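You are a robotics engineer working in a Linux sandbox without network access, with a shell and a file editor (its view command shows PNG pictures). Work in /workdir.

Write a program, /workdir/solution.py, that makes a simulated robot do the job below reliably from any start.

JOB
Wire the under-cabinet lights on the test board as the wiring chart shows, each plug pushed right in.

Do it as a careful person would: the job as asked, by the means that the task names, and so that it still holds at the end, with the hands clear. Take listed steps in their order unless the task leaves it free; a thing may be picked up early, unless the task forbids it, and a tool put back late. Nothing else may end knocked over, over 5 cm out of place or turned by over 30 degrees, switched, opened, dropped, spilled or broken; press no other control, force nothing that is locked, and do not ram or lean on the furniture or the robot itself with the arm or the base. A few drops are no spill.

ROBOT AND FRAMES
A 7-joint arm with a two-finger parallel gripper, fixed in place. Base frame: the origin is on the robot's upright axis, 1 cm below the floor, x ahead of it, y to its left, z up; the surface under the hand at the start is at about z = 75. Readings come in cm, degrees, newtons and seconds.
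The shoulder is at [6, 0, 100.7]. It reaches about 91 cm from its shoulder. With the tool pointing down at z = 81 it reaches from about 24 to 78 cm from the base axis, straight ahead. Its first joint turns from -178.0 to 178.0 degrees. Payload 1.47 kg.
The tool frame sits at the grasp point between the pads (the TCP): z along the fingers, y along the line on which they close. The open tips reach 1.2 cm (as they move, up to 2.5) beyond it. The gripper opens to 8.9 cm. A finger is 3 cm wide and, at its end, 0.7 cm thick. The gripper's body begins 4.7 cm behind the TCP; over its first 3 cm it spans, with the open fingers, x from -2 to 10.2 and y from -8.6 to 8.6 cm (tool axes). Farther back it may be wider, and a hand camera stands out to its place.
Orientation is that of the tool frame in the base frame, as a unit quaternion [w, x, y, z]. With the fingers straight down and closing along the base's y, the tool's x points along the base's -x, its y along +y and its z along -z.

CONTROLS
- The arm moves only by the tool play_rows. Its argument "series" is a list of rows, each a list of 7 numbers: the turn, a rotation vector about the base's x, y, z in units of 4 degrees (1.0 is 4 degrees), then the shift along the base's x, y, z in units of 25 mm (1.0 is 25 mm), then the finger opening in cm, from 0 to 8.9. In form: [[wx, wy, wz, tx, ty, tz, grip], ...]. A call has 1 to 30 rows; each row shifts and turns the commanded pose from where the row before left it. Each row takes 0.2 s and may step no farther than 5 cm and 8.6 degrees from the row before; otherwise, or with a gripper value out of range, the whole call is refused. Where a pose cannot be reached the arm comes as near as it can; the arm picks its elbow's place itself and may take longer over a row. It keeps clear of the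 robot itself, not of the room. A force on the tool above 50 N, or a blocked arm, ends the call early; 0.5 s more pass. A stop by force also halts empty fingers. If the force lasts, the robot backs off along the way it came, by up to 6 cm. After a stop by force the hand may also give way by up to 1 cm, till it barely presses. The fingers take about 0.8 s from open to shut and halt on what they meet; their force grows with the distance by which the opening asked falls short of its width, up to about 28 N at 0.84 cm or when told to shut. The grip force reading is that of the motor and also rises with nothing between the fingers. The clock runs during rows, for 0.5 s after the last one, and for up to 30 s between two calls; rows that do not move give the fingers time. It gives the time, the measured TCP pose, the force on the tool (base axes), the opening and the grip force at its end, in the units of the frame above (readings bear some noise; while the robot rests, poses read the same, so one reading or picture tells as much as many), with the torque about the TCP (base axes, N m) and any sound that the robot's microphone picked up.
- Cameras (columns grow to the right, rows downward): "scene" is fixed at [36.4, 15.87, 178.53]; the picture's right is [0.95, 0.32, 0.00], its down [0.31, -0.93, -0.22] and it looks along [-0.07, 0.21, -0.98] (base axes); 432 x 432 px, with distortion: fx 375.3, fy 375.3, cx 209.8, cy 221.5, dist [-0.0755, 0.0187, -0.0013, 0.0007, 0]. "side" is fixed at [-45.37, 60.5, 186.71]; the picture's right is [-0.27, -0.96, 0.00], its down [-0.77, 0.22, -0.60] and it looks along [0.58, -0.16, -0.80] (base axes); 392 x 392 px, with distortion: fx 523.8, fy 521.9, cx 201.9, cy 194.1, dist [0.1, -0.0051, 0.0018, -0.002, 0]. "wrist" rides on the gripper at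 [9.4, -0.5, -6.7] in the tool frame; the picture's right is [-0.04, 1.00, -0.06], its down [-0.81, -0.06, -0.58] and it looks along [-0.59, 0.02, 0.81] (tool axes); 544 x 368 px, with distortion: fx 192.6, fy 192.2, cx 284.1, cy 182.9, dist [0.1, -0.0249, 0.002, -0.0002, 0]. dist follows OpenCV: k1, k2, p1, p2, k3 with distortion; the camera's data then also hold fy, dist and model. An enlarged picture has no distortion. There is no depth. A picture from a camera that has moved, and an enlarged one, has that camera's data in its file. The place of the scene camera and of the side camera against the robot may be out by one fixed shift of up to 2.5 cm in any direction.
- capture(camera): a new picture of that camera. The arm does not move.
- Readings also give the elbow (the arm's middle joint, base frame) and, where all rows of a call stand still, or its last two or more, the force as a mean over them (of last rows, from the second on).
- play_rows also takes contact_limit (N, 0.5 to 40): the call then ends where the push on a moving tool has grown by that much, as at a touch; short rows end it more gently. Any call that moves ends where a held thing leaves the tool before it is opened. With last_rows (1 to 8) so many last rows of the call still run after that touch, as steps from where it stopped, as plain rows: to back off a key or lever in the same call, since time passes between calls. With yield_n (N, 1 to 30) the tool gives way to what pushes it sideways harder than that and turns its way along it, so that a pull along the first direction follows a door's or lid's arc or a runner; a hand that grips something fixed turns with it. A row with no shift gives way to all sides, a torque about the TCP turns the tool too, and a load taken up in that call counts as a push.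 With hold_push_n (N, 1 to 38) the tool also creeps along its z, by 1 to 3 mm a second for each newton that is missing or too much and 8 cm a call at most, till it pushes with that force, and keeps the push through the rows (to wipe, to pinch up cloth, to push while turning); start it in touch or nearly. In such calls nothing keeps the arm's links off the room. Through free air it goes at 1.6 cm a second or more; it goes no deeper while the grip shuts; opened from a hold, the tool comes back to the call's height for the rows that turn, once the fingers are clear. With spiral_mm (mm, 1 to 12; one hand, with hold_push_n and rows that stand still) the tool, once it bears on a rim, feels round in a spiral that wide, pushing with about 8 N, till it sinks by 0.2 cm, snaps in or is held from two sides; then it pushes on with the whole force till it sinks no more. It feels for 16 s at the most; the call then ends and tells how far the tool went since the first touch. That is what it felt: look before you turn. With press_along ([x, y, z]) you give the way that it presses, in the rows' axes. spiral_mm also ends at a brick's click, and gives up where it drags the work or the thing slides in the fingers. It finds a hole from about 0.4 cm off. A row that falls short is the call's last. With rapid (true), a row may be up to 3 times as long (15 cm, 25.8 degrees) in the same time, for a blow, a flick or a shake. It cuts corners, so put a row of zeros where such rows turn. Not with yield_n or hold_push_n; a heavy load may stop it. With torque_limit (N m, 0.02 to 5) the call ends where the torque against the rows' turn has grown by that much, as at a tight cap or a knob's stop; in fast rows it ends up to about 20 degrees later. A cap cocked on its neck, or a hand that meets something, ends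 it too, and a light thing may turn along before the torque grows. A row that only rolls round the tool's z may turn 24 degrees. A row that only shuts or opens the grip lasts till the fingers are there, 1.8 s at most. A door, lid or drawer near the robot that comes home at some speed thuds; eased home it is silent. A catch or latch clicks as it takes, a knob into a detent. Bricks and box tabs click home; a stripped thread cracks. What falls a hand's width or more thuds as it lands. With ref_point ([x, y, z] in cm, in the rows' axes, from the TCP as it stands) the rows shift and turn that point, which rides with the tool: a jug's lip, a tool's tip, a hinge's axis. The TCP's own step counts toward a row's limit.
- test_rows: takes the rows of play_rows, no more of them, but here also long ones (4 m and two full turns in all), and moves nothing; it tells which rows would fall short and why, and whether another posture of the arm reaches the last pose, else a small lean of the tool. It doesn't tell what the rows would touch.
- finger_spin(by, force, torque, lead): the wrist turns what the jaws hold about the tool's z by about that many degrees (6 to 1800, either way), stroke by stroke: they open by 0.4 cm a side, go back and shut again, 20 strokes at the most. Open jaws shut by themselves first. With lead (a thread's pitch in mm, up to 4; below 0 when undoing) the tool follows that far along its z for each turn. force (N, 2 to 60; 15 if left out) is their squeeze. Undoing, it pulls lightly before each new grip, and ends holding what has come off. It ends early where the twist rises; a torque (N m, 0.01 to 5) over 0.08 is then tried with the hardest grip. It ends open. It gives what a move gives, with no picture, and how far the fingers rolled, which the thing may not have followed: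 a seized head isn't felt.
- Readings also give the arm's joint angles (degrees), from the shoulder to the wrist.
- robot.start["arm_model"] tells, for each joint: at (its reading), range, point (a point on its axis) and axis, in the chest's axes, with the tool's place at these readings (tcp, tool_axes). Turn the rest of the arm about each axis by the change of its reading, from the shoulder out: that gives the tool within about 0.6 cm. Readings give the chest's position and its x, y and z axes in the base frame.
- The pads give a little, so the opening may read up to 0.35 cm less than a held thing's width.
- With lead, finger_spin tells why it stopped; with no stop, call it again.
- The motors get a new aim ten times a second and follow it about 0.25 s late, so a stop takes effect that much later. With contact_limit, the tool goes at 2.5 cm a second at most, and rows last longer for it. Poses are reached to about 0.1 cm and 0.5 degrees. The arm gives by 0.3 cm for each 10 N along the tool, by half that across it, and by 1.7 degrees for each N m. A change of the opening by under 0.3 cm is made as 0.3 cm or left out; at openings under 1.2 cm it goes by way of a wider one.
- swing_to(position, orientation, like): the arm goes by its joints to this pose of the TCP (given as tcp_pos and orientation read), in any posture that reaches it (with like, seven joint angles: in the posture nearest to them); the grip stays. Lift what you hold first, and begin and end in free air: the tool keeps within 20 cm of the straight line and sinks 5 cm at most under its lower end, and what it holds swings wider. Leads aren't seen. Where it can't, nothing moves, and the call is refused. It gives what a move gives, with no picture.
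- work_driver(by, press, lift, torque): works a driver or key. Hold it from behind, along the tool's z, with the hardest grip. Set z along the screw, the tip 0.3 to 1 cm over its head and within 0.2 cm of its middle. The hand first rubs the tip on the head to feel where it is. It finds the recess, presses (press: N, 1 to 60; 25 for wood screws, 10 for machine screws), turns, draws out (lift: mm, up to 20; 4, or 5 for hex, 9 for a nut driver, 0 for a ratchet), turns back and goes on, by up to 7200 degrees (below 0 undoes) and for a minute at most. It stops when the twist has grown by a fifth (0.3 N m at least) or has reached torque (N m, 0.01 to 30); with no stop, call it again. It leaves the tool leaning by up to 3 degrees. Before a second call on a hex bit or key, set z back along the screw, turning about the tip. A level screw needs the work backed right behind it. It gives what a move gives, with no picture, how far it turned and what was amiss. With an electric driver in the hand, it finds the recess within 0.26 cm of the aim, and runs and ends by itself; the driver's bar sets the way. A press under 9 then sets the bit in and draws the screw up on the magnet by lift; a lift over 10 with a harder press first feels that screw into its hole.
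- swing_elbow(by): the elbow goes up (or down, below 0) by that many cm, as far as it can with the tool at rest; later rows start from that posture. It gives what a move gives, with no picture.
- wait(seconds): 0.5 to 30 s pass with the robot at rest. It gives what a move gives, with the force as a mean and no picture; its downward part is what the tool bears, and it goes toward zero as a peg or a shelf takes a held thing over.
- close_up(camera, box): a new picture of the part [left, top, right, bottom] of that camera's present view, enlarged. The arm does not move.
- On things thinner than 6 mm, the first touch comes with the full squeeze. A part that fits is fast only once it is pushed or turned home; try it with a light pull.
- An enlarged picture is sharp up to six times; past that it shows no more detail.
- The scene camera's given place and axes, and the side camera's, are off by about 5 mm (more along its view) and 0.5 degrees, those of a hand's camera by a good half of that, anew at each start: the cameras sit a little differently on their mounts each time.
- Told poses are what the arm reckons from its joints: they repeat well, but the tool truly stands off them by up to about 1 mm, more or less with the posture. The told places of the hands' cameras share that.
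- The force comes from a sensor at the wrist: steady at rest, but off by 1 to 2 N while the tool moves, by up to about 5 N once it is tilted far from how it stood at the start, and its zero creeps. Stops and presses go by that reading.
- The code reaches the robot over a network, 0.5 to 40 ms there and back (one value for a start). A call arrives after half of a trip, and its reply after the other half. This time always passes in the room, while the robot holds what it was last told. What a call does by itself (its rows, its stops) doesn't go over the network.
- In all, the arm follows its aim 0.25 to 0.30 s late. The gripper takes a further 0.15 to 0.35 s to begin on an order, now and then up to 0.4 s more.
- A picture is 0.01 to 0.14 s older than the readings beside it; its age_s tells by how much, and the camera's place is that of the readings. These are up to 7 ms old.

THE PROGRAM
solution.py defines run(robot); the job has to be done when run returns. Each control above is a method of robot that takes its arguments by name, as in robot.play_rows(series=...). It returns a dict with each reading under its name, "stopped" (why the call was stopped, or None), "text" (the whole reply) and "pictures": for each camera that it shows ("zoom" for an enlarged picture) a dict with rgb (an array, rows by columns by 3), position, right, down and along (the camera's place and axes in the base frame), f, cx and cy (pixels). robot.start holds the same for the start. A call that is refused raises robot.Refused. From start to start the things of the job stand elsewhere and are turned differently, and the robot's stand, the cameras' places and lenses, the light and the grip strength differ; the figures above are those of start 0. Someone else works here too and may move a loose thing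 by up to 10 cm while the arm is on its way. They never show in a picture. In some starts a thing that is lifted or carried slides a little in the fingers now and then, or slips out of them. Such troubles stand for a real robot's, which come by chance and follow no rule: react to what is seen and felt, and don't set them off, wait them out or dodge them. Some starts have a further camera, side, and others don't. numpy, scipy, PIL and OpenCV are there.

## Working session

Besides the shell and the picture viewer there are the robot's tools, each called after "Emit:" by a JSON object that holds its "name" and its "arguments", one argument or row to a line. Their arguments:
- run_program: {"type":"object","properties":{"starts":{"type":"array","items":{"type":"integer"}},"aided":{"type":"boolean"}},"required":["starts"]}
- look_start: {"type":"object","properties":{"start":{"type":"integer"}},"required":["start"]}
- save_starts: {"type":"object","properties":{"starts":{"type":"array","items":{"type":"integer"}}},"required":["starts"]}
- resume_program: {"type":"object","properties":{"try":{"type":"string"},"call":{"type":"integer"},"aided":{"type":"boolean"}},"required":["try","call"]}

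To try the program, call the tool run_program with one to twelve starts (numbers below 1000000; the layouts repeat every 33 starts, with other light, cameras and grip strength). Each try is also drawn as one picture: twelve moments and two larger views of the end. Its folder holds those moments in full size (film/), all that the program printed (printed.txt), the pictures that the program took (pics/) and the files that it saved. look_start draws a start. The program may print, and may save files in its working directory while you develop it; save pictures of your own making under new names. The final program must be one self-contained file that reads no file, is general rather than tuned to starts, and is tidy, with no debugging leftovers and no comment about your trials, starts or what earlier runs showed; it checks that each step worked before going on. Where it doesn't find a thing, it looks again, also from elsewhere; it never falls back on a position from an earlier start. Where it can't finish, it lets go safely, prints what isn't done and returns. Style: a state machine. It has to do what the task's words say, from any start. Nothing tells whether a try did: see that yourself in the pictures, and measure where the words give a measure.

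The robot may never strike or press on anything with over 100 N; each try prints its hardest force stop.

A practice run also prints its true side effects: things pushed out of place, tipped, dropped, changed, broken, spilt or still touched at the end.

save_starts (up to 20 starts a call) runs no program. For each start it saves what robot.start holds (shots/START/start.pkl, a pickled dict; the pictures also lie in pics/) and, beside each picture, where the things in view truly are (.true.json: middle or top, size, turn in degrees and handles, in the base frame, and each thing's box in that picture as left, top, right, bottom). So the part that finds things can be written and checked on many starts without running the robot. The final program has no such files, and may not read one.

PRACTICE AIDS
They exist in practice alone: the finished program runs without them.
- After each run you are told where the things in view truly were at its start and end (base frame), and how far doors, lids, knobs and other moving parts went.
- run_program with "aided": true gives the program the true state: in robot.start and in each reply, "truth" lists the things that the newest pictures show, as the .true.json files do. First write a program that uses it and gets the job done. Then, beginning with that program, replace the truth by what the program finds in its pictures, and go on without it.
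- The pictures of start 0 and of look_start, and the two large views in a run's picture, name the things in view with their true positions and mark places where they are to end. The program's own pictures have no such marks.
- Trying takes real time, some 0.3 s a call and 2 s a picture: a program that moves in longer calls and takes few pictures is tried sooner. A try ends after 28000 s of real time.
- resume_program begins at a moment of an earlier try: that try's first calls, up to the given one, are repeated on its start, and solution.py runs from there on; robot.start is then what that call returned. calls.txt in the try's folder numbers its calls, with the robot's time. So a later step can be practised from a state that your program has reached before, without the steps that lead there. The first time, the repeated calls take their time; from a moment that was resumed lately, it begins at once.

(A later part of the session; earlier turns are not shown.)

```bash
cd /workdir && cat src/70_job.py
```

```text
# ---------------------------------------------------------------------------------------------- the job

# Where the sockets are looked at from: the side, the hand's lean, and the sockets in each picture.
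SOCKET_TOUR = [
    (1, 28, [[4, 5], [6, 7], [8]]), (1, 0, [[4, 5], [6, 7], [8]]), (1, 20, [[0], [1, 2]]), (1, 15, [[3]]),
    (1, 15, [[9]]), (1, 20, [[10], [11]]), (-1, 20, [[10], [11]]), (-1, 15, [[9]]),
    (-1, 0, [[4, 5], [6, 7], [8]]), (-1, 28, [[4, 5], [6, 7], [8]]), (-1, 15, [[3]]), (-1, 20, [[1, 2]]), (-1, 20, [[0]]),
]
# Where the leads are looked at from: along the board, toward it, and above the table.
SURVEY_PLACES = [(10, -16, 55), (22, -18, 52), (-2, -18, 52), (12, -26, 50)]
# Where a plug's tip feels for its socket, in turn: above the measured place, and beside it.
PROBES = [(0.08, 0), (0.28, 0), (-0.12, 0), (0.08, 0.2), (0.08, -0.2), (0.08, 0), (0.5, 0), (-0.35, 0), (0.75, 0)]
# How the hand is turned, in turn, to let a caught cable slide off: about the upright, and sideways.
SHEDDING_TURNS = [(0, 0), (50, 0), (-50, 0), (0, 30), (0, -30), (100, 0), (-100, 0), (50, 30), (-50, -30), (0, 0)]
CLEAR_HEIGHT = 20.0
CARRY_HEIGHT = 4.8
TIP_CLEARANCE = 0.12
FINGER_SETBACK = 0.25
MAX_PUSH = 36.0
MAX_ROUNDS = 60


class State(enum.Enum):
    FIND_BOARD = "find_board"
    READ_CHART = "read_chart"
    FIND_SOCKETS = "find_sockets"
    FEEL_TABLE = "feel_table"
    WITHDRAW = "withdraw"
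    SURVEY = "survey"
    CHOOSE = "choose"
    PULL_FREE = "pull_free"
    INSPECT = "inspect"
    PICK_UP = "pick_up"
    CARRY = "carry"
    INSERT = "insert"
    PRESS_HOME = "press_home"
    UNPLUG = "unplug"
    LAY_DOWN = "lay_down"
    FINISH = "finish"


class Job:
    """The state machine: each state is a method that returns the next state."""

    def __init__(self, robot):
        self.robot, self.hand = robot, Hand(robot)
        self.board = self.links = self.table_z = self.view = None
        self.scale, self.neutral = None, None
        self.seated, self.loose_fit, self.presses = [], set(), {}
        self.bundles = {}
        self.leads, self.lead_plugs = [], []
        self.setbacks, self.pulls = [], []
        self.rounds = self.doubts = 0
        self.move = self.plug = self.socket = self.held = None
        self.problem = None

    def run(self):
        state = State.FIND_BOARD
        while state is not None:
            try:
                state = getattr(self, state.value)()
            except self.robot.Refused as refusal:
                state = None if state is State.FINISH else self.give_up(f"the robot refused a call ({refusal})")

    def give_up(self, problem):
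        self.problem = problem
        return State.FINISH

    # -- helpers

    def look_from(self, eye, axes):
        return self.hand.travel(*self.hand.viewpoint(eye, axes), rest=1)

    def close_up(self, targets, room):
        return corrected(self.hand.close_up(targets, room), self.board.mount)

    def colour_of(self, socket):
        return "black" if socket in sum(FEED_LINKS, ()) else "white"

    def partner_of(self, socket):
        return next(a + b - socket for a, b in self.links[self.colour_of(socket)] if socket in (a, b))

    def plug_in(self, socket):
        return Plug(self.colour_of(socket), self.board.sockets[socket], bearing(self.board.inward), scale=self.scale)

    def rise(self, height):
        """Lifts the fingertips straight up to at least this height above the table; False if something held them."""
        hand = self.hand
        lack = self.table_z + height + tip_drop(hand.axes) - hand.pos[2]
        return lack < 0.1 or hand.move(hand.pos + UP * lack, hand.axes, step=0.8, contact_limit=4)

    def setbacks_at(self, place, kind):
        return sum(k == kind and np.linalg.norm(p - place[:2]) < 1.0 for p, k in self.setbacks)

    def note_setback(self, place, kind):
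        self.setbacks.append((place[:2], kind))
        return State.SURVEY

    def hold_pose(self, plug, pitch, roll=0.0):
        """The tool's pose on a plug's body, with the fingers short of its front and of its underside."""
        axes = tool_axes(plug.heading, pitch)
        corner = axes @ [FINGER_HALF_WIDTH, 0, TIP_REACH]
        offset = -plug.heading * (corner @ plug.heading + FINGER_SETBACK)
        lowest = max(plug.at(-0.8 * BODY)[2] - BODY_HALF * plug.scale, self.table_z) + TIP_CLEARANCE
        offset[2] = lowest + tip_drop(axes) - plug.pos[2]
        return plug.pos + turn(plug.heading, roll) @ offset, turn(plug.heading, roll) @ axes

    def lean_for(self, plug, rolls=(0,)):
        """The least pitch and roll with which the hand reaches a plug, or None."""
        leans = sorted(itertools.product(range(0, 31, 2), rolls), key=lambda lean: lean[0] + 0.3 * abs(lean[1]))
        for lean in leans:
            pos, axes = self.hold_pose(plug, *lean)
            if self.hand.reaches(pos + plug.heading * 0.8, axes):
                return lean
        return None

    def socket_lean(self, socket):
        return self.lean_for(self.plug_in(socket), range(-20, 21, 5)) or (32, 0)

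    def lower_onto(self, pos, axes, opening):
        """Lowers the open fingers to a pose, feeling their way; tells how far above it they came to rest."""
        hand = self.hand
        hand.grip = opening
        above = np.append(pos[:2], max(pos[2] + 2, self.table_z + CARRY_HEIGHT + tip_drop(axes)))
        if not hand.travel(above + UP * 2, axes) or not hand.move(above, axes, rest=1):
            return np.inf
        if hand.move(pos + UP * 1.5, axes, step=0.5, contact_limit=4):
            hand.move(pos + UP * 1.3, axes, rest=1)
            if hand.move(pos, axes, step=0.15, contact_limit=3):
                return 0.0
        hand.play(hand.still(1))
        short = hand.pos[2] - pos[2]
        hand.move(pos + UP * (short + 0.08), axes, rest=1)
        return short

    def let_go(self):
        """Takes the strain off the fingers and opens them a little."""
        hand = self.hand
        hand.move(hand.pos, hand.aim_axes, step=0.5, rest=1)
        hand.set_grip(max(hand.gap + 0.6, 1.3))
        self.held = None

    def top_view(self, place):
        hand, board = self.hand, self.board
        u, v, height = SURVEY_PLACES[place % len(SURVEY_PLACES)]
        self.look_from(board.point(u, v, self.table_z + height), tool_axes(board.inward, 16))
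        hand.raise_elbow()
        points = [board.point(a, b, self.table_z) for a in np.linspace(-36, 54, 40) for b in np.linspace(-40, 2, 20)]
        tiles = hand.tiles(points, 18 * height / hand.lens.focal[0])
        return TopView([corrected(tile, board.mount) for tile in tiles], board, self.table_z)

    # -- states: getting to know the place

    def find_board(self):
        hand = self.hand
        hand.grip = 2.2
        found = find_board(Camera(self.robot.start["pictures"]["scene"]))
        for swing in (-50, 100):
            if found is None:
                hand.move(SHOULDER + turn(UP, swing) @ (hand.pos - SHOULDER), turn(UP, swing) @ hand.axes)
                found = find_board(Camera(self.robot.capture(camera="scene")["pictures"]["scene"]))
        if found is None:
            return self.give_up("the test board was not found")
        board = Board(*found)
        for u, height in ((12, 42), (8, 48), (16, 48)):
            self.look_from(board.point(u, -8, board.origin[2] + height), tool_axes(board.inward, 25))
            hand.raise_elbow()
            found = find_board(hand.close_up(board.sockets[[0, 11]] + board.inward * 4, 10))
            if found is not None:
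                board = Board(*found)
                break
        self.board, self.table_z = board, board.origin[2] - SOCKET_HEIGHT
        return State.FIND_SOCKETS

    def find_sockets(self):
        hand, board = self.hand, self.board

        def visit(side, lean, groups, aside=6.5, back=11.5, height=13.5):
            eye = board.point(SOCKET_SPACING[sum(groups, [])].mean() - side * aside, -back, board.origin[2] + height)
            self.look_from(eye, turn(board.along, lean) @ tool_axes(turn(UP, side * 95) @ board.inward))
            board.add_views([hand.close_up(board.sockets[g], 1.0 if board.sightings else 2.3) for g in groups])

        for stop in SOCKET_TOUR:
            visit(*stop)
        for place in ((3, 10, 13), (8, 13, 13), (5, 9, 15)):
            for side in (-1, 1):
                for socket in board.unsure():
                    visit(side, 20, [[socket]], *place)
        if len({sighting[3] for sighting in board.sightings}) < len(board.sockets):
            return self.give_up("not all sockets were found")
        self.table_z = board.sockets[:, 2].mean() - SOCKET_HEIGHT
        return State.READ_CHART

    def read_chart(self):
        board, labels = self.board, dict.fromkeys(LIGHTS)
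        for u, height in ((20, 38), (28, 30), (8, 30), (38, 25), (0, 25)):
            unread = [socket for socket, label in labels.items() if label is None]
            if unread:
                self.look_from(board.point(u, -5, self.table_z + height), tool_axes(board.inward, 25))
                labels.update({s: read_label(self.close_up(label_place(board, s), 3), board, s) for s in unread})
        if any(label is None for label in labels.values()):
            return self.give_up("the letters on the lights could not be read")
        for u, v, height, lean in ((5, -10, 40, 20), (12, -8, 34, 25), (-5, -12, 43, 15), (15, -12, 42, 20)):
            self.look_from(board.point(u, v, self.table_z + height), turn(board.along, lean) @ tool_axes(-board.along))
            camera = self.close_up([chart_place(board, a, b) for a in (8, 34) for b in (3, 22)], 1)
            lights = read_chart(camera, board, list(labels.values()))
            if lights:
                self.links = {"black": FEED_LINKS, "white": list(zip(OUTLETS, lights))}
                return State.FEEL_TABLE
        return self.give_up("the wiring chart could not be read")

    def feel_table(self):
        hand, board = self.hand, self.board
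        view = self.top_view(0)
        self.neutral = view.neutral
        self.scale = np.median([plug.scale for _, plug in find_plugs(view, "white", 1.03, [])] or [1.0])
        room = cv2.distanceTransform(np.uint8(view.table & (sum(view.masks.values()) < 0.5)), cv2.DIST_L2, 5) * CELL
        spots = np.array([board.point(u, v, self.table_z) for u in range(-10, 36) for v in range(-20, -5)])
        axes = tool_axes(board.inward)
        spots = spots[[hand.reaches(spot + UP * TIP_REACH, axes) for spot in spots]]
        merit = np.minimum(sample(room, view.project(spots)[None])[0], 3.5) - 0.02 * np.linalg.norm(spots - board.sockets[5], axis=1)
        goal = spots[merit.argmax()] + UP * (TIP_REACH - 0.6)
        short = self.lower_onto(goal, axes, 1.7)
        if 0 < short < 1.2:
            self.table_z = goal[2] + short - TIP_REACH + 0.04
        return State.SURVEY

    # -- states: deciding

    def withdraw(self):
        """Lifts the empty hand out of the cables' reach, and sheds any that has caught on a finger."""
        hand, board = self.hand, self.board
        for yaw, roll in SHEDDING_TURNS:
            if self.rise(CLEAR_HEIGHT):
                hand.grip = 2.2
                return State.SURVEY
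            slack = board.point(board.flat(hand.pos)[0], -9, self.table_z + 10)
            leaning = turn(board.along, 30) @ turn(board.inward, roll) @ tool_axes(turn(UP, yaw) @ board.inward)
            hand.move(slack, step=0.8, contact_limit=8)
            hand.set_grip(7.0)
            hand.travel(slack, leaning, contact_limit=8)
            hand.move(slack - leaning[:, 2] * 16, leaning, step=0.8, contact_limit=5)
        return self.give_up("a cable is caught on the hand")

    def survey(self):
        self.rounds, self.view = self.rounds + 1, None
        view = self.view = self.top_view(self.doubts)
        for socket in list(self.seated):
            back = self.plug_in(socket).place(patch(np.linspace(-2.3, -1.2, 6), (-0.35, 0, 0.35)))
            if sample(view.masks[self.colour_of(socket)], view.project(back)[None]).mean() < (0.6 if socket in self.loose_fit else 0.35):
                self.seated.remove(socket)
                self.loose_fit.discard(socket)
        for colour in COLOURS:
            sockets = [socket for socket in self.seated if self.colour_of(socket) == colour]
            seated = [self.plug_in(socket) for socket in sockets]
            loose = [plug for _, plug in find_plugs(view, colour, self.scale, seated)][:2 * len(self.links[colour]) - len(seated)]
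            self.bundles[colour] = Bundle(seated + loose, sockets + [None] * len(loose),
                                          trace(view, colour, seated + loose, CABLE_LENGTH), self.bundles.get(colour))
        return State.CHOOSE

    def miswired(self, colour, cables):
        """The sockets whose plugs are at odds with the chart if the cables run this way."""
        sockets = self.bundles[colour].sockets
        pairs = [(sockets[a], sockets[b]) for pair in cables for a, b in (pair, pair[::-1])]
        return [here for here, there in pairs if here is not None and there != self.partner_of(here)
                and (there is not None or self.partner_of(here) in self.seated)]

    def choose(self):
        self.leads, self.lead_plugs, beliefs = [], [], {}
        for colour, bundle in self.bundles.items():
            pairings = [(doubt + 5 * bool(self.miswired(colour, cables)), cables) for doubt, cables in bundle.pairings]
            least, cables = min(pairings, key=lambda pairing: pairing[0])
            beliefs[colour] = [(np.exp((least - doubt) / 2), c) for doubt, c in pairings]
            for (a, b), cable in cables.items():
                line = np.vstack([bundle.plugs[a].at(BARREL), cable, bundle.plugs[b].at(BARREL)])[:, :2]
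                line = points_at(line, np.linspace(0, run_along(line)[-1], NODES))
                self.leads.append(Lead(colour, line, (bundle.sockets[a], bundle.sockets[b])))
                self.lead_plugs.append((a, b))
        if self.rounds > MAX_ROUNDS:
            return self.give_up("the leads could not all be sorted out")
        wrong = [s for colour in COLOURS for s in self.miswired(colour, max(beliefs[colour], key=lambda b: b[0])[1])]
        if wrong:
            self.socket = max(wrong, key=self.seated.index)
            return self.look_again(2) or State.UNPLUG
        if self.loose_fit:
            self.socket = min(self.loose_fit)
            return State.PRESS_HOME
        if len(self.seated) == len(self.board.sockets):
            return State.FINISH

        def risk(index, end, socket):
            colour, number = self.leads[index].colour, self.lead_plugs[index][end]
            wanted = self.partner_of(socket) if self.partner_of(socket) in self.seated else None
            right = [weight for weight, cables in beliefs[colour] for a, b in cables
                     if number in (a, b) and self.bundles[colour].sockets[a + b - number] == wanted]
            return 1 - sum(right) / sum(weight for weight, _ in beliefs[colour])

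        def first_cost(index, end, socket):
            front = self.leads[index].pose(end)[0]
            return 25 * risk(index, end, socket) + 2 * self.setbacks_at(front, "pick") + 3 * self.setbacks_at(front, "pull")

        known = {socket for lead in self.leads for socket in lead.sockets}
        open_links = {colour: [link for link in links if all(s in known or s not in self.seated for s in link)]
                      for colour, links in self.links.items()}
        moves = plan_moves(self.leads, self.board, open_links, first_cost)
        if not moves:
            return self.look_again(4) or self.give_up("not all leads were found")
        if (risk(*moves[0]) > 0.1 or 2 * len(self.leads) < len(self.board.sockets)) and self.look_again(1):
            return State.SURVEY
        self.doubts = 0
        index, end, self.socket = moves[0]
        bundle = self.bundles[self.leads[index].colour]
        self.move, bundle.handled = (index, end), self.lead_plugs[index][end]
        self.plug = bundle.plugs[bundle.handled]
        trouble = hindrance(self.leads, index, end) + BLOCKED * (self.setbacks_at(self.plug.pos, "pick") - self.setbacks_at(self.plug.pos, "pull"))
        return State.PULL_FREE if trouble >= BLOCKED or self.lean_for(self.plug) is None else State.INSPECT

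    def look_again(self, times):
        if self.doubts < times:
            self.doubts += 1
            return State.SURVEY
        return None

    # -- states: handling a lead

    def holds_near(self, ends):
        """The places near these ends by which their leads can be taken, the easiest first."""
        holds = []
        for (index, end), node in itertools.product(ends, range(-2, 15)):
            middle = np.mean([self.leads[index].pose(end, node + k)[0] for k in range(4)], axis=0)
            spot, axes = np.append(middle, self.table_z + TIP_REACH + 0.06), tool_axes(self.leads[index].pose(end, node)[1])
            if self.hand.reaches(spot, axes) and self.room_at(spot) > 0.5:
                cost = hindrance(self.leads, index, end, node) + 0.1 * abs(node - 5) + 3 * self.setbacks_at(spot, "cable")
                holds.append((cost, index, end, node, spot, axes))
        return sorted(holds)

    def plan_pull(self):
        """Where to take a lead and where to draw it so that the chosen plug lies open: (node, angle, pose, shift)."""
        bodies = {(i, e): lead.line[Lead.nodes(e)[:PLUG_NODES]] for i, lead in enumerate(self.leads)
                  for e in (0, 1) if lead.sockets[e] is None}
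        near = [key for key, body in bodies.items() if cKDTree(body).query(bodies[self.move])[0].min() < 2.2]
        plans = []
        for cost, index, end, node, spot, axes in self.holds_near(near)[:6]:
            lead, held = self.leads[index], Lead.nodes(end)[max(node, 0):][:4]
            others = cKDTree(np.reshape([body for key, body in bodies.items() if key != (index, end)], (-1, 2)))
            for distance, angle in itertools.product((3, 5, 8, 12), range(-180, 180, 30)):
                shift = -distance * turn(UP, angle) @ axes[:, 0]
                if not self.hand.reaches(spot + shift, axes) or self.room_at(spot + shift) < 3:
                    continue
                leads = list(self.leads)
                moved = leads[index] = lead.dragged(held, lead.line[held] + shift[:2])
                front, heading = leads[self.move[0]].pose(self.move[1])
                lean = self.lean_for(Plug(lead.colour, np.append(front, self.table_z + BODY_HALF), bearing(heading)))
                gaps = others.query(np.linspace(bodies[index, end], moved.line[Lead.nodes(end)[:PLUG_NODES]], 15))[0].min(1)
                rooms = np.array([self.room_at(point) for point in moved.line])
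                trouble = hindrance(leads, *self.move) + (0.08 * lean[0] if lean else 6)
                trouble += 4 * (min(gaps[0], 1.2) - min(gaps.min(), 1.2)) + 0.2 * np.sum(rooms[8:-8] < 0)
                trouble += sum(max(0, 4 - rooms[Lead.nodes(e)[2]]) for e in (0, 1) if lead.sockets[e] is None)
                trouble += sum(2 for n, a in self.pulls if abs(n - node) < 3 and np.cos(np.radians(a - angle)) > 0.6)
                plans.append((cost + trouble + 0.05 * distance + 0.008 * abs(angle), (node, angle, (spot, axes), shift)))
        return min(plans, key=lambda plan: plan[0])[1] if plans else None

    def pull_free(self):
        """Draws a plug that cannot be taken where it lies into the open."""
        hand, plan = self.hand, self.plan_pull()
        if plan is not None:
            node, angle, (spot, axes), shift = plan
            if self.lower_onto(spot, axes, 1.9) < (0.45 if node < PLUG_NODES else 0.15) or self.lower_onto(spot, axes, 3.0) < 0.45:
                hand.set_grip(0)
                if hand.gap > 0.05:
                    hand.move(hand.pos + UP * 0.5, axes)
                    hand.move(hand.pos + shift, axes, step=0.5, contact_limit=5)
                self.let_go()
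            self.pulls.append((node, angle))
            self.note_setback(spot, "cable")
        return self.note_setback(self.plug.pos, "pull")

    def room_at(self, point):
        """How far a point lies inside the free part of the table."""
        u, v = self.board.flat(np.append(point[:2], 0))
        left, right, near = self.view.edges
        return min(u - left, right - u, v - near, -1.5 - v)

    def inspect(self):
        """Measures the chosen plug from two sides."""
        plug, views = self.plug, []
        axes = tool_axes(plug.heading, 5)
        for side in (-8, 8):
            self.look_from(plug.middle + UP * 16 + plug.heading * 3 + axes[:, 1] * side, axes)
            camera = self.close_up(plug.middle, 3.5)
            views.append((camera, [close_masks(camera, self.neutral)[plug.colour]] * 2))
        guess = Plug(plug.colour, plug.pos, plug.yaw, scale=self.scale)
        lift = unit(self.view.pos - plug.pos)
        fits = [fit_plug(guess, [1, 1, 0.6, 0.5, 0.2, 1, 0.015], views, [0.4, 0.3, 0.2, 0.12, 0.08, 0.08],
                         Plug(plug.colour, plug.pos + lift * height, plug.yaw, 0, roll, self.scale))
                for roll in (-0.5, 0, 0.5) for height in (0, 0.5, 1.1)]
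        fitted, share = max(fits, key=lambda fit: fit[1])
        self.share = share
        if share < 0.35:
            return self.note_setback(plug.pos, "pick")
        self.plug = fitted
        return State.PICK_UP

    def pick_up(self):
        hand, plug = self.hand, self.plug
        pitch = max(self.socket_lean(self.socket)[0] + np.degrees(plug.tilt), (self.lean_for(plug) or [30])[0])
        width = 2 * BODY_HALF * self.scale
        pos, axes = self.hold_pose(plug, pitch)
        if self.lower_onto(pos, axes, width * (1 + 0.35 * abs(np.sin(2 * plug.roll))) + 0.55) > 0.35 - 0.01 * pitch:
            return self.note_setback(plug.pos, "pick")
        hand.set_grip(0)
        if not -0.2 < hand.gap - width < 0.15:
            self.let_go()
            return self.note_setback(plug.pos, "pick")
        frame = hand.axes * [1, -1, -1]
        self.held = Plug(plug.colour, (plug.pos - hand.pos) @ frame * [1, 0, 1], 0.0,
                         np.arcsin(plug.axes[:, 0] @ frame[:, 2]), scale=self.scale)
        return State.CARRY

    def holding_pose(self, front, heading, roll=0.0):
        """The tool's pose that puts the held plug level, with its body's front at this point."""
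        axes = turn(heading, roll) @ tool_axes(heading, -np.degrees(self.held.tilt))
        return front - axes * [1, -1, -1] @ (self.held.pos * [1, 0, 1]), axes

    def still_holding(self):
        return self.hand.gap > 2 * BODY_HALF * self.scale - 0.25

    def carry(self):
        hand, board = self.hand, self.board
        front = np.append((board.sockets[self.socket] - board.inward * 2.0)[:2], self.table_z + CARRY_HEIGHT)
        pos, axes = self.holding_pose(front, board.inward, self.socket_lean(self.socket)[1])
        arrived = (hand.move(np.append(hand.pos[:2], pos[2]), step=0.5, contact_limit=5)
                   and hand.travel(pos, axes, step=0.5, contact_limit=6))
        if not self.still_holding():
            self.let_go()
            return State.SURVEY
        return State.INSERT if arrived else State.LAY_DOWN

    def shift_held(self, shift):
        self.held = Plug(self.held.colour, self.held.pos + shift, 0.0, self.held.tilt, scale=self.scale)

    def look_at_held(self):
        """The camera's line of sight to the held plug's tip, and how far the plug has moved across it in the fingers."""
        hand, held = self.hand, self.held
        hand.play(hand.still(1))
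        frame = hand.axes * [1, -1, -1]
        camera = self.close_up(hand.pos + frame @ held.at(-1.0), 2.8)
        camera = camera.placed((camera.pos - hand.pos) @ frame, camera.axes @ frame)
        masks = close_masks(camera, self.neutral)
        views = [(camera, [masks[held.colour]] * 2 + [np.minimum(sum(masks.values()), 1)])]
        fits = [fit_plug(held, [0.3, 0.1, 0.3, 0.01, 0.1, 0.01, 0.005], views, [0.25, 0.18, 0.12, 0.08, 0.08],
                         held.with_numbers(held.numbers + [slip, 0, -slip, 0, 0, 0, 0])) for slip in (0, -0.3, 0.3, 0.6)]
        seen, self.share = max(fits, key=lambda fit: fit[1] - 0.1 * np.linalg.norm(fit[0].pos - held.pos))
        sight, slip = unit((seen.at(BARREL) - camera.pos) * [1, 0, 1]), (seen.at(BARREL) - held.at(BARREL)) * [1, 0, 1]
        return sight, slip - (slip @ sight) * sight

    def push(self, seat):
        """Pushes the held plug toward the tool's pose `seat`: (snapped in, way made since the touch, way left)."""
        hand, inward = self.hand, self.board.inward
        zero, snapped, touches = hand.force, False, []
        for _ in range(16):
            load = hand.force - zero
            sideways = load - (load @ inward) * inward
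            moved = hand.move(hand.aim_pos + inward * 0.3 + sideways * 0.015, rest=1)
            snapped |= "snap" in hand.reading["text"]
            push, short = (zero - hand.force) @ inward, (seat - hand.pos) @ inward
            on_rim = push > 10 and len(touches) > 0 and touches[0] - short < 0.007 * push
            if push > 1.5:
                touches.append(short)
            if not moved or on_rim and short > 0.45 or push > (16 if snapped else MAX_PUSH) or short < -0.8:
                break
        return snapped, max(touches, default=short) - short, short

    def insert(self):
        hand, board, socket = self.hand, self.board, self.socket
        barrel = BARREL * self.scale
        sight, slip = self.seen = self.look_at_held()
        if np.linalg.norm(slip) > 0.22:
            self.shift_held(slip)
        for attempt, (up, aside) in enumerate(PROBES):
            seat, axes = self.holding_pose(board.sockets[socket], board.inward, self.socket_lean(socket)[1])
            ready = seat + UP * up + board.along * aside - board.inward * (barrel + 0.3)
            if not hand.move(ready - board.inward * 0.4, axes, step=0.5, contact_limit=6) or not self.still_holding():
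                break
            hand.move(ready, axes, rest=2)
            snapped, depth, short = self.push(seat)
            if snapped or depth > 0.4:
                self.seated.append(socket)
                self.bundles[self.held.colour].seat(self.plug_in(socket), socket)
                self.pulls.clear()
                if not snapped:
                    self.loose_fit.add(socket)
                self.let_go()
                return State.SURVEY
            hand.move(ready - board.inward * 0.4, axes, step=0.5, rest=1)
            if attempt == 0 and 0.22 < abs(short - barrel) < 1.0:
                self.shift_held(sight * (short - barrel) / (sight @ self.held.axes[:, 0]))
        return State.LAY_DOWN

    def grip_seated(self, setback):
        plug = self.plug_in(self.socket)
        seat, axes = self.hold_pose(plug, *self.socket_lean(self.socket))
        seat = seat - UP * 0.5
        if self.lower_onto(seat - plug.heading * setback, axes, 2.0) > 0.5:
            return None
        self.hand.set_grip(0)
        frame = self.hand.axes * [1, -1, -1]
        self.held = Plug(plug.colour, (plug.pos - self.hand.pos) @ frame, 0.0, np.arcsin(plug.heading @ frame[:, 2]), scale=self.scale)
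        return seat

    def press_home(self):
        seat = self.grip_seated(0.7)
        self.presses[self.socket] = self.presses.get(self.socket, 0) + 1
        if seat is not None and self.push(seat - self.board.inward * 0.7)[0] or self.presses[self.socket] >= 2:
            self.loose_fit.discard(self.socket)
        self.let_go()
        return State.SURVEY

    def unplug(self):
        hand = self.hand
        self.doubts = 0
        if self.grip_seated(0.0) is None:
            return State.SURVEY
        hand.move(hand.pos - self.board.inward * 3, step=0.3)
        if not self.still_holding():
            self.let_go()
            return State.SURVEY
        self.seated.remove(self.socket)
        self.loose_fit.discard(self.socket)
        return State.LAY_DOWN

    def lay_down(self):
        """Puts the held plug on a free spot of the table nearby."""
        hand, board = self.hand, self.board
        here = board.flat(hand.pos)
        spots = [board.point(here[0] + du, v, self.table_z + BODY_HALF + 0.3) for du in range(-8, 9, 2) for v in range(-20, -5, 2)]
        spot = min(spots, key=lambda s: max(lead.hindrance(s[:2], board.inward[:2]) for lead in self.leads)
                   + 0.1 * np.linalg.norm(s - hand.pos) + 2 * max(0, 4 - self.room_at(s)))
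        pos, axes = self.holding_pose(spot, board.inward)
        pos[2] = max(pos[2], self.table_z + TIP_CLEARANCE + tip_drop(axes))
        self.rise(CARRY_HEIGHT - BODY_HALF)
        hand.travel(np.append(pos[:2], hand.pos[2]), axes, step=0.5, contact_limit=6)
        hand.move(np.append(hand.pos[:2], pos[2]), step=0.4, contact_limit=4)
        self.let_go()
        return State.SURVEY

    def finish(self):
        if self.held is not None:
            self.let_go()
        if self.table_z is not None:
            self.rise(15)
        if self.problem:
            print(f"Not done: {self.problem}; {len(set(self.seated) - self.loose_fit)} of 12 plugs are in.")
        else:
            print("All six leads are plugged in as the chart shows.")


def run(robot):
    Job(robot).run()
```

```bash
cd /workdir && cat src/60_plan.py src/50_trace.py
```

```text
# ---------------------------------------------------------------------------------------------- choosing the next move

NODES = 46
PLUG_NODES = 5
CABLE_STIFFNESS = 1100.0
BLOCKED = 4.0


class Lead:
    """A lead as a chain of points about 1 cm apart from tip to tip, with the socket, if any, of each end."""

    def __init__(self, colour, line, sockets):
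        self.colour, self.line, self.sockets = colour, line, tuple(sockets)
        from_end = np.minimum(np.arange(NODES), np.arange(NODES)[::-1])
        self.radii = np.interp(from_end, [0, 1, 3, 5], [BARREL_RADIUS, BODY_HALF, BODY_HALF, CABLE_RADIUS])
        self.tops = np.interp(from_end, [0, 1, 3, 5, 9], [0.85, 1.1, 1.1, 0.7, 0.4])
        for end, socket in enumerate(sockets):
            if socket is not None:
                self.tops[self.nodes(end)] += (SOCKET_HEIGHT - BODY_HALF) * ramp(np.arange(NODES), 12, 5)

    @staticmethod
    def nodes(end):
        return np.arange(NODES)[::1 - 2 * end]

    def pose(self, end, node=1):
        """The point that many nodes behind a tip, and the way that the lead points there."""
        line = self.line[self.nodes(end)][max(node, 0):]
        heading = unit(line[0] - line[3])
        return line[0] - min(node, 0) * heading, heading

    def dragged(self, held, goal, sockets=None):
        """The lead, a springy rod with friction, after the nodes `held` have been taken straight to `goal`."""
        def normals(points):
            return unit(points[2:] - points[:-2]) @ [[0, 1], [-1, 0]]

        line, spacing, rigid = self.line, run_along(self.line)[-1] / (NODES - 1), self.radii > 0.3
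        pinned = np.concatenate([held] + [self.nodes(end)[:PLUG_NODES] for end in (0, 1) if self.sockets[end] is not None])
        first, second = (np.diff(np.eye(NODES), n, axis=0) for n in (1, 2))
        bending = second.T * np.where(rigid[1:-1], 100, 1) * CABLE_STIFFNESS
        set_curve = 0.9 * (second @ line * normals(line)).sum(1, keepdims=True) * ~rigid[1:-1, None]
        start, end = line[held].mean(0), goal.mean(0)
        spin = np.degrees(wrapped(bearing(goal[0] - goal[-1]) - bearing(line[held[0]] - line[held[-1]])))
        speed, steps = np.full(NODES, 0.1), 6 + int(min(np.linalg.norm(end - start), 10))
        for share in np.minimum(np.arange(1, steps + 3) / steps, 1):
            drag, wish = np.where(rigid, 6.0, 1.0) / (speed + 0.02), np.zeros((NODES, 2))
            drag[pinned] = 1e8
            wish[held] = start + share * (end - start) + (self.line[held] - start) @ turn(UP, share * spin)[:2, :2].T - line[held]
            sides = first @ line
            pull = (first[:, :, None] * unit(sides)[:, None]).reshape(NODES - 1, -1)
            shift = np.linalg.solve(np.kron(np.diag(drag) + bending @ second, np.eye(2)) + 3e4 * pull.T @ pull,
                                    (drag[:, None] * wish + bending @ (set_curve * normals(line) - second @ line)).ravel()
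                                    + 3e4 * pull.T @ (spacing - np.linalg.norm(sides, axis=1))).reshape(-1, 2)
            line, speed = line + shift, np.linalg.norm(shift, axis=1)
        return Lead(self.colour, line, sockets or self.sockets)

    def hindrance(self, front, heading, skip=()):
        """How much this lead is in the way of fingers that take hold of something just behind `front`."""
        keep = np.ones(NODES)
        keep[list(skip)] = 0
        fine = np.arange(0, NODES - 0.9, 0.5)
        x, y, radii, tops, keep = (np.interp(fine, np.arange(NODES), values) for values in (
            (self.line - front) @ heading, (self.line - front) @ [-heading[1], heading[0]], self.radii, self.tops, keep))

        def within(rear, fore, half_width):
            gap = np.hypot(np.maximum(np.maximum(rear - x, x - fore), 0), np.maximum(abs(y) - half_width, 0)) - radii
            return (keep == 1) * np.where(gap < 0, 1, 0.35 * ramp(gap, 2.5, 0))

        under_finger = np.where(radii > 0.25, 6 + 6 * (tops > 2), np.interp(tops, [0.4, 2.0, 3.0], [1.0, 2.5, 6]))
        return float(np.max([within(-3.1, -0.3, 1.4 + 0.25 * tops) * under_finger, within(-3.0, 0, 0.35) * 6,
                             within(0, 1.0, 0.3) * np.where(tops > 1.2, 5, 2), within(-6, -3, 0.3) * 2]))


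def hindrance(leads, index, end, node=1):
    """How hard it is to take hold of a lead from that many nodes behind one of its tips."""
    front, heading = leads[index].pose(end, node)
    own = Lead.nodes(end)[max(node - 6, 0):node + 11]
    return max(lead.hindrance(front, heading, own if i == index else ()) for i, lead in enumerate(leads))


def plan_moves(leads, board, open_links, first_cost):
    """The best order found in which to plug in the loose ends, as (lead, end, socket)."""
    @functools.lru_cache(None)
    def after(index, moves):
        if not moves:
            return leads[index]
        lead, (end, socket) = after(index, moves[:-1]), moves[-1]
        spacing = run_along(lead.line)[-1] / (NODES - 1)
        goal = board.sockets[socket] + np.outer(BARREL - spacing * np.arange(PLUG_NODES), board.inward)
        return lead.dragged(Lead.nodes(end)[:PLUG_NODES], goal[:, :2], [socket if e == end else lead.sockets[e] for e in (0, 1)])

    @functools.lru_cache(None)
    def trouble(index, moves, end, other, other_moves):
        own = Lead.nodes(end)[:12] if other == index else ()
        return after(other, other_moves).hindrance(*after(index, moves).pose(end), own)

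    def choices(state):
        taken = {socket for index, moves in enumerate(state) for socket in leads[index].sockets + tuple(m[1] for m in moves)}
        for index, moves in enumerate(state):
            sockets = [dict(moves).get(end, leads[index].sockets[end]) for end in (0, 1)]
            for end, link in itertools.product((0, 1), open_links[leads[index].colour]):
                for socket, partner in (link, link[::-1]):
                    fits = partner not in taken if sockets[1 - end] is None else partner == sockets[1 - end]
                    if sockets[end] is None and socket not in taken and fits:
                        yield index, end, socket

    plans = {((),) * len(leads): (0.0, [])}
    while True:
        longer = {}
        for state, (cost, order) in plans.items():
            for index, end, socket in choices(state):
                way = np.linalg.norm(after(index, state[index]).pose(end)[0] - board.sockets[socket, :2])
                price = 0.003 * way ** 2 + max(trouble(index, state[index], end, *other) for other in enumerate(state))
                price += 0 if order else first_cost(index, end, socket)
                key = state[:index] + (state[index] + ((end, socket),),) + state[index + 1:]
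                if cost + price < longer.get(key, [np.inf])[0]:
                    longer[key] = cost + price, order + [(index, end, socket)]
        if not longer:
            return min(plans.values())[1]
        plans = dict(sorted(longer.items(), key=lambda item: item[1][0])[:150])


# ---------------------------------------------------------------------------------------------- following the cables

CABLE_LENGTH = 36.0


def cable_pieces(mask, plug_cover):
    """Middle lines, in cm of the top view, of the stretches where a single cable runs by itself."""
    px = np.argwhere((mask > 0.45) & (cv2.dilate(plug_cover, disc(0.4 / CELL)) == 0))[:, ::-1]
    if not len(px):
        return []
    angles = np.arange(36) * np.pi / 18
    spokes = np.column_stack([np.cos(angles), np.sin(angles)])
    ring = np.vstack([sample(mask, part[:, None] + spokes * 0.6 / CELL) for part in np.array_split(px, len(px) // 30000 + 1)])
    filled = ring > 0.4
    lone = ((filled != np.roll(filled, 1, axis=1)).sum(1) == 4) & (np.linalg.norm(filled @ spokes, axis=1) < 0.6 * filled.sum(1))
    lone &= filled.sum(1) < 1.4 * np.median(filled.sum(1))
    image = np.zeros(mask.shape, np.uint8)
    image[px[lone, 1], px[lone, 0]] = 1
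    image &= cv2.blur(np.float32(image), (11, 11)) > 0.7 * cv2.blur(np.float32(mask > 0.45), (11, 11))
    labels, _ = ndi.label(image)
    pieces = []
    for label, box in enumerate(ndi.find_objects(labels), 1):
        px = np.argwhere(labels[box] == label)[:, ::-1] + [box[1].start, box[0].start]
        graph = cKDTree(px).sparse_distance_matrix(cKDTree(px), 2.3)
        bins = (dijkstra(graph, indices=dijkstra(graph, indices=0).argmax()) // 5).astype(int)
        if bins.max() < 5:
            continue
        line = np.column_stack([np.bincount(bins, c) / np.bincount(bins) for c in px.T])[1:-1]
        for _ in range(2):
            across = unit(np.gradient(ndi.gaussian_filter1d(line, 1.0, axis=0, mode="nearest"), axis=0)) @ [[0, -1], [1, 0]]
            profile = sample(mask, line[:, None] + across[:, None] * np.arange(-7, 8)[:, None]) + 1e-3
            line = line + across * (profile @ np.arange(-7, 8) / profile.sum(1))[:, None]
        pieces.append(line * CELL)
    return pieces


def bridges(ends, ways, toll):
    """The cheapest smooth lines between loose ends: {end: {other end: (cost, toll paid, line)}}."""
    stride, stiffness, limit = 0.4, 2.0, 12.0
    turns = np.radians([0, 3, -3, 7, -7, 13, -13, 22, -22, 35, -35])
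    source, trail, heading = np.arange(len(ends)), np.float32(ends[:, None]), bearing(ways)
    cost, paid = np.zeros(len(ends)), np.zeros(len(ends))
    cheapest, near, found = np.full(2000003, limit), cKDTree(ends), {end: {} for end in range(len(ends))}
    while len(source) and trail.shape[1] < 60:
        distance, goal = near.query(trail[:, -1], k=3, distance_upper_bound=0.9)
        i, k = np.nonzero((distance > 0.3) & (distance < 0.9))
        goal, last = goal[i, k], bearing(ends[goal[i, k]] - trail[i, -1])
        total = cost[i] + stiffness / stride * (wrapped(last - heading[i]) ** 2 + wrapped(bearing(-ways[goal]) - last) ** 2)
        order = np.argsort(total)
        for j in order[np.unique((source[i] * len(ends) + goal)[order], return_index=True)[1]]:
            a, b = source[i[j]], goal[j]
            if a != b and total[j] < found[a].get(b, [limit])[0]:
                line = np.vstack([trail[i[j]], ends[b]])
                found[a][b], found[b][a] = (total[j], paid[i[j]], line), (total[j], paid[i[j]], line[::-1])
        headings = heading[:, None] + turns
        places = trail[:, -1:] + stride * np.dstack([np.cos(headings), np.sin(headings)])
        tolls = stride * sample(toll, places / CELL, outside=50)
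        costs = (cost[:, None] + tolls + stiffness / stride * turns ** 2).ravel()
        grain = np.where(tolls > 0.35 * stride, 3, 1)
        cells = np.dstack([places / 0.1, wrapped(headings) / 0.09]) // grain[..., None]
        keys = ((cells.astype(int) @ [7919, 1299709, 104729] + source[:, None] * 611953 + grain) % len(cheapest)).ravel()
        better = np.flatnonzero(costs < cheapest[keys])
        better = better[np.argsort(costs[better])]
        better = better[np.sort(np.unique(keys[better], return_index=True)[1])][:30000]
        cheapest[keys[better]] = costs[better]
        parent = better // len(turns)
        trail = np.concatenate([trail[parent], places.reshape(-1, 1, 2)[better]], axis=1, dtype=np.float32)
        source, heading, cost, paid = source[parent], headings.ravel()[better], costs[better], paid[parent] + tolls.ravel()[better]
    return found


def routes_from(first, plug_count, pieces, links, longest):
    """Ways from one plug over pieces and bridges to others: (cost, other plug, loose ends passed)."""
    lengths = [run_along(piece)[-1] for piece in pieces]
    queue, routes = [(0.0, 0.0, (first,))], []
    for _ in range(4000):
        if not queue:
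            break
        cost, length, passed = heapq.heappop(queue)
        for end, (price, _, line) in links[passed[-1]].items():
            reached = length + 0.4 * (len(line) - 0.5)
            if end < plug_count:
                routes.append((cost + price, reached, passed + (end,)))
                continue
            piece, far_end = (end - plug_count) // 2, plug_count + ((end - plug_count) ^ 1)
            if reached + lengths[piece] < longest and (end not in passed or lengths[piece] < 4):
                heapq.heappush(queue, (cost + price, reached + lengths[piece], passed + (end, far_end)))
    return routes


def smoothed(line, pieces):
    """A smooth cable through a line, and how unlikely the line's kinks make it."""
    points = evenly(line, 0.4)
    weights = np.where(pieces.query(points)[0] < 0.16, 1 / 0.04 ** 2, 1 / 0.15 ** 2)
    second, third = (np.diff(np.eye(len(points)), n, axis=0) for n in (2, 3))
    smooth = np.linalg.solve(np.diag(weights) + 20 * second.T @ second + 2000 * third.T @ third, weights[:, None] * points)
    strain = weights * ((smooth - points) ** 2).sum(1)
    strain[1:-1] += 20 * ((second @ smooth) ** 2).sum(1)
    strain[1:-2] += 2000 * ((third @ smooth) ** 2).sum(1)
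    return smooth, np.log1p(ndi.uniform_filter1d(strain, 3) / 2).sum()


def guessed_cable(first, last, length):
    """A plain loop between two plugs, to stand for a cable that cannot be followed."""
    t = np.linspace(0, 1, 60)[:, None]
    a, b = first.at(-BODY - SLEEVE), last.at(-BODY - SLEEVE)
    loops = [a + (b - a) * t * t * (3 - 2 * t) - bulge * t * (1 - t) * ((1 - t) * first.heading + t * last.heading)
             for bulge in range(5, 100, 2)]
    return min(loops, key=lambda loop: abs(run_along(loop)[-1] - length))


def trace(view, colour, plugs, length):
    """Ways in which cables may join these plugs, the likeliest first: (cost, {(plug, plug): cable})."""
    if len(plugs) < 2:
        return [(0.0, {})]
    mask = view.masks[colour]
    other = cv2.dilate(view.masks[COLOURS[colour == "black"]], disc(3)) > 0.4
    cover = np.max([plug.cover(view) for plug in plugs], axis=0)
    remote = cv2.distanceTransform(np.uint8((mask < 0.45) | ~view.table), cv2.DIST_L2, 3) * CELL
    pieces = cable_pieces(mask * (remote < 8), cover)
    if not pieces:
        return [(0.0, {})]
    depth = cv2.distanceTransform(np.uint8(mask > 0.45), cv2.DIST_L2, 5) * CELL
    radius = np.median(sample(depth, np.vstack(pieces)[None] / CELL))
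    toll = 0.1 + 4 * ramp(mask, 0.6, 0.1) + ramp(depth / radius, 0.8, 0.2) + 1.5 * ramp(depth / radius, 1.3, 1.9)
    toll = np.where(other | view.tape | ~view.table | (cover > 0), np.minimum(toll, 0.5), toll) + 4 * ramp(remote, 6, 9)
    cv2.polylines(toll, [np.int32(piece[1:-1] / CELL) for piece in pieces], False, 12.0, 7)
    stubs = [view.project([plug.at(-BODY), plug.at(-BODY - SLEEVE)]) * CELL for plug in plugs]
    stubs = np.array(stubs + [stub for piece in pieces for stub in (piece[[2, 0]], piece[[-3, -1]])])
    links = bridges(stubs[:, 1], unit(stubs[:, 1] - stubs[:, 0]), toll)
    table, sure_points = np.float32(view.table), cKDTree(np.vstack(pieces))
    worth = np.array([run_along(piece)[-1] * (0.2 + 0.8 * sample(table, piece[None] / CELL).mean()) for piece in pieces])

    def cable(passed):
        parts = [links[a][b][2] if i % 2 == 0 else pieces[(a - len(plugs)) // 2][::b - a]
                 for i, (a, b) in enumerate(zip(passed, passed[1:]))]
        line, kinks = smoothed(np.vstack(parts), sure_points)
        run = run_along(line)
        rise = sum((plugs[i].at(-BODY - SLEEVE)[2] - view.level[2]) * (1 + np.cos(np.pi * ramp(s, 0, 7))) / 2
                   for i, s in ((passed[0], run), (passed[-1], run[-1] - run)))
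        points = view.on_plane(line / CELL, view.level + rise[:, None] * UP)
        slack = 0.35 + 0.1 * (rise[0] + rise[-1]) + 0.06 * (1 - sample(table, line[None] / CELL)).sum()
        misfit = 3 * np.log1p((max(abs(run_along(points)[-1] - length) - 0.9, 0) / slack) ** 2 / 3)
        return kinks + misfit + sum(links[a][b][1] for a, b in zip(passed[::2], passed[1::2])), points

    states = [(0.0, {}, frozenset(), np.zeros(len(pieces)))]
    for first in range(len(plugs)):
        routes = [r for r in routes_from(first, len(plugs), pieces, links, length + 5) if r[2][-1] > first and r[1] > length - 10]
        routes.sort(key=lambda r: r[0] + abs(r[1] - length))
        choices = [(passed[-1], np.bincount((np.array(passed[1:-1:2], int) - len(plugs)) // 2, minlength=len(pieces)), *cable(passed))
                   for _, _, passed in routes[:60]]
        choices += [(last, 0, 20.0, guessed_cable(plugs[first], plugs[last], length)) for last in range(first + 1, len(plugs))
                    if np.linalg.norm(stubs[first, 1] - stubs[last, 1]) < length + 1]
        grown = []
        for cost, cables, joined, used in states:
            grown.append((cost + (0 if first in joined else 12), cables, joined | {first}, used))
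            grown += [(cost + price, {**cables, (first, last): points}, joined | {first, last}, used + uses)
                      for last, uses, price, points in choices if not joined & {first, last}]
        totals = [cost + worth @ abs(used - 1) for cost, _, joined, used in grown]
        ranking = np.argsort(totals)[:400]
        states = [grown[i] for i in ranking]
    pairings = {}
    for i in ranking:
        pairings.setdefault(frozenset(grown[i][1]), (totals[i], grown[i][1]))
    return list(pairings.values())


class Bundle:
    """What is known of the leads of one colour: their plugs, and the doubt about each way of pairing these."""

    def __init__(self, plugs, sockets, pairings, earlier=None):
        self.plugs, self.sockets, self.handled = plugs, sockets, None
        doubts = np.array([cost for cost, _ in pairings]) - pairings[0][0]
        if earlier is not None and earlier.plugs and plugs:
            recalled = np.array([min(doubt + earlier.drift(old, cables, plugs) for doubt, old in earlier.pairings[:8])
                                 for _, cables in pairings])
            doubts = np.maximum(doubts, 0.95 * np.minimum(recalled - recalled.min() + earlier.pairings[0][0], 22))
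        self.pairings = sorted(zip(doubts, (cables for _, cables in pairings)), key=lambda pairing: pairing[0])

    def seat(self, plug, socket):
        """Notes that the handled plug has gone into a socket."""
        self.plugs[self.handled], self.sockets[self.handled] = plug, socket

    def drift(self, pairs, later_pairs, later_plugs):
        """How unlikely the plugs' wanderings are if these leads have become those."""
        def cost(pair, later):
            ways = np.array([np.linalg.norm(self.plugs[a].middle - later_plugs[b].middle) for a, b in zip(pair, later)])
            rates = [4.0 if self.sockets[a] is not None else 1.0 if self.handled in pair else 2.5 for a in pair]
            return (np.log(np.hypot(1, ways / 0.4)) + 0.05 * ways) @ rates

        table = np.reshape([min(cost(a, b), cost(a, b[::-1])) for a in pairs for b in later_pairs], (len(pairs), len(later_pairs)))
        return table[linear_sum_assignment(table)].sum() + 15 * np.ptp(table.shape)
```

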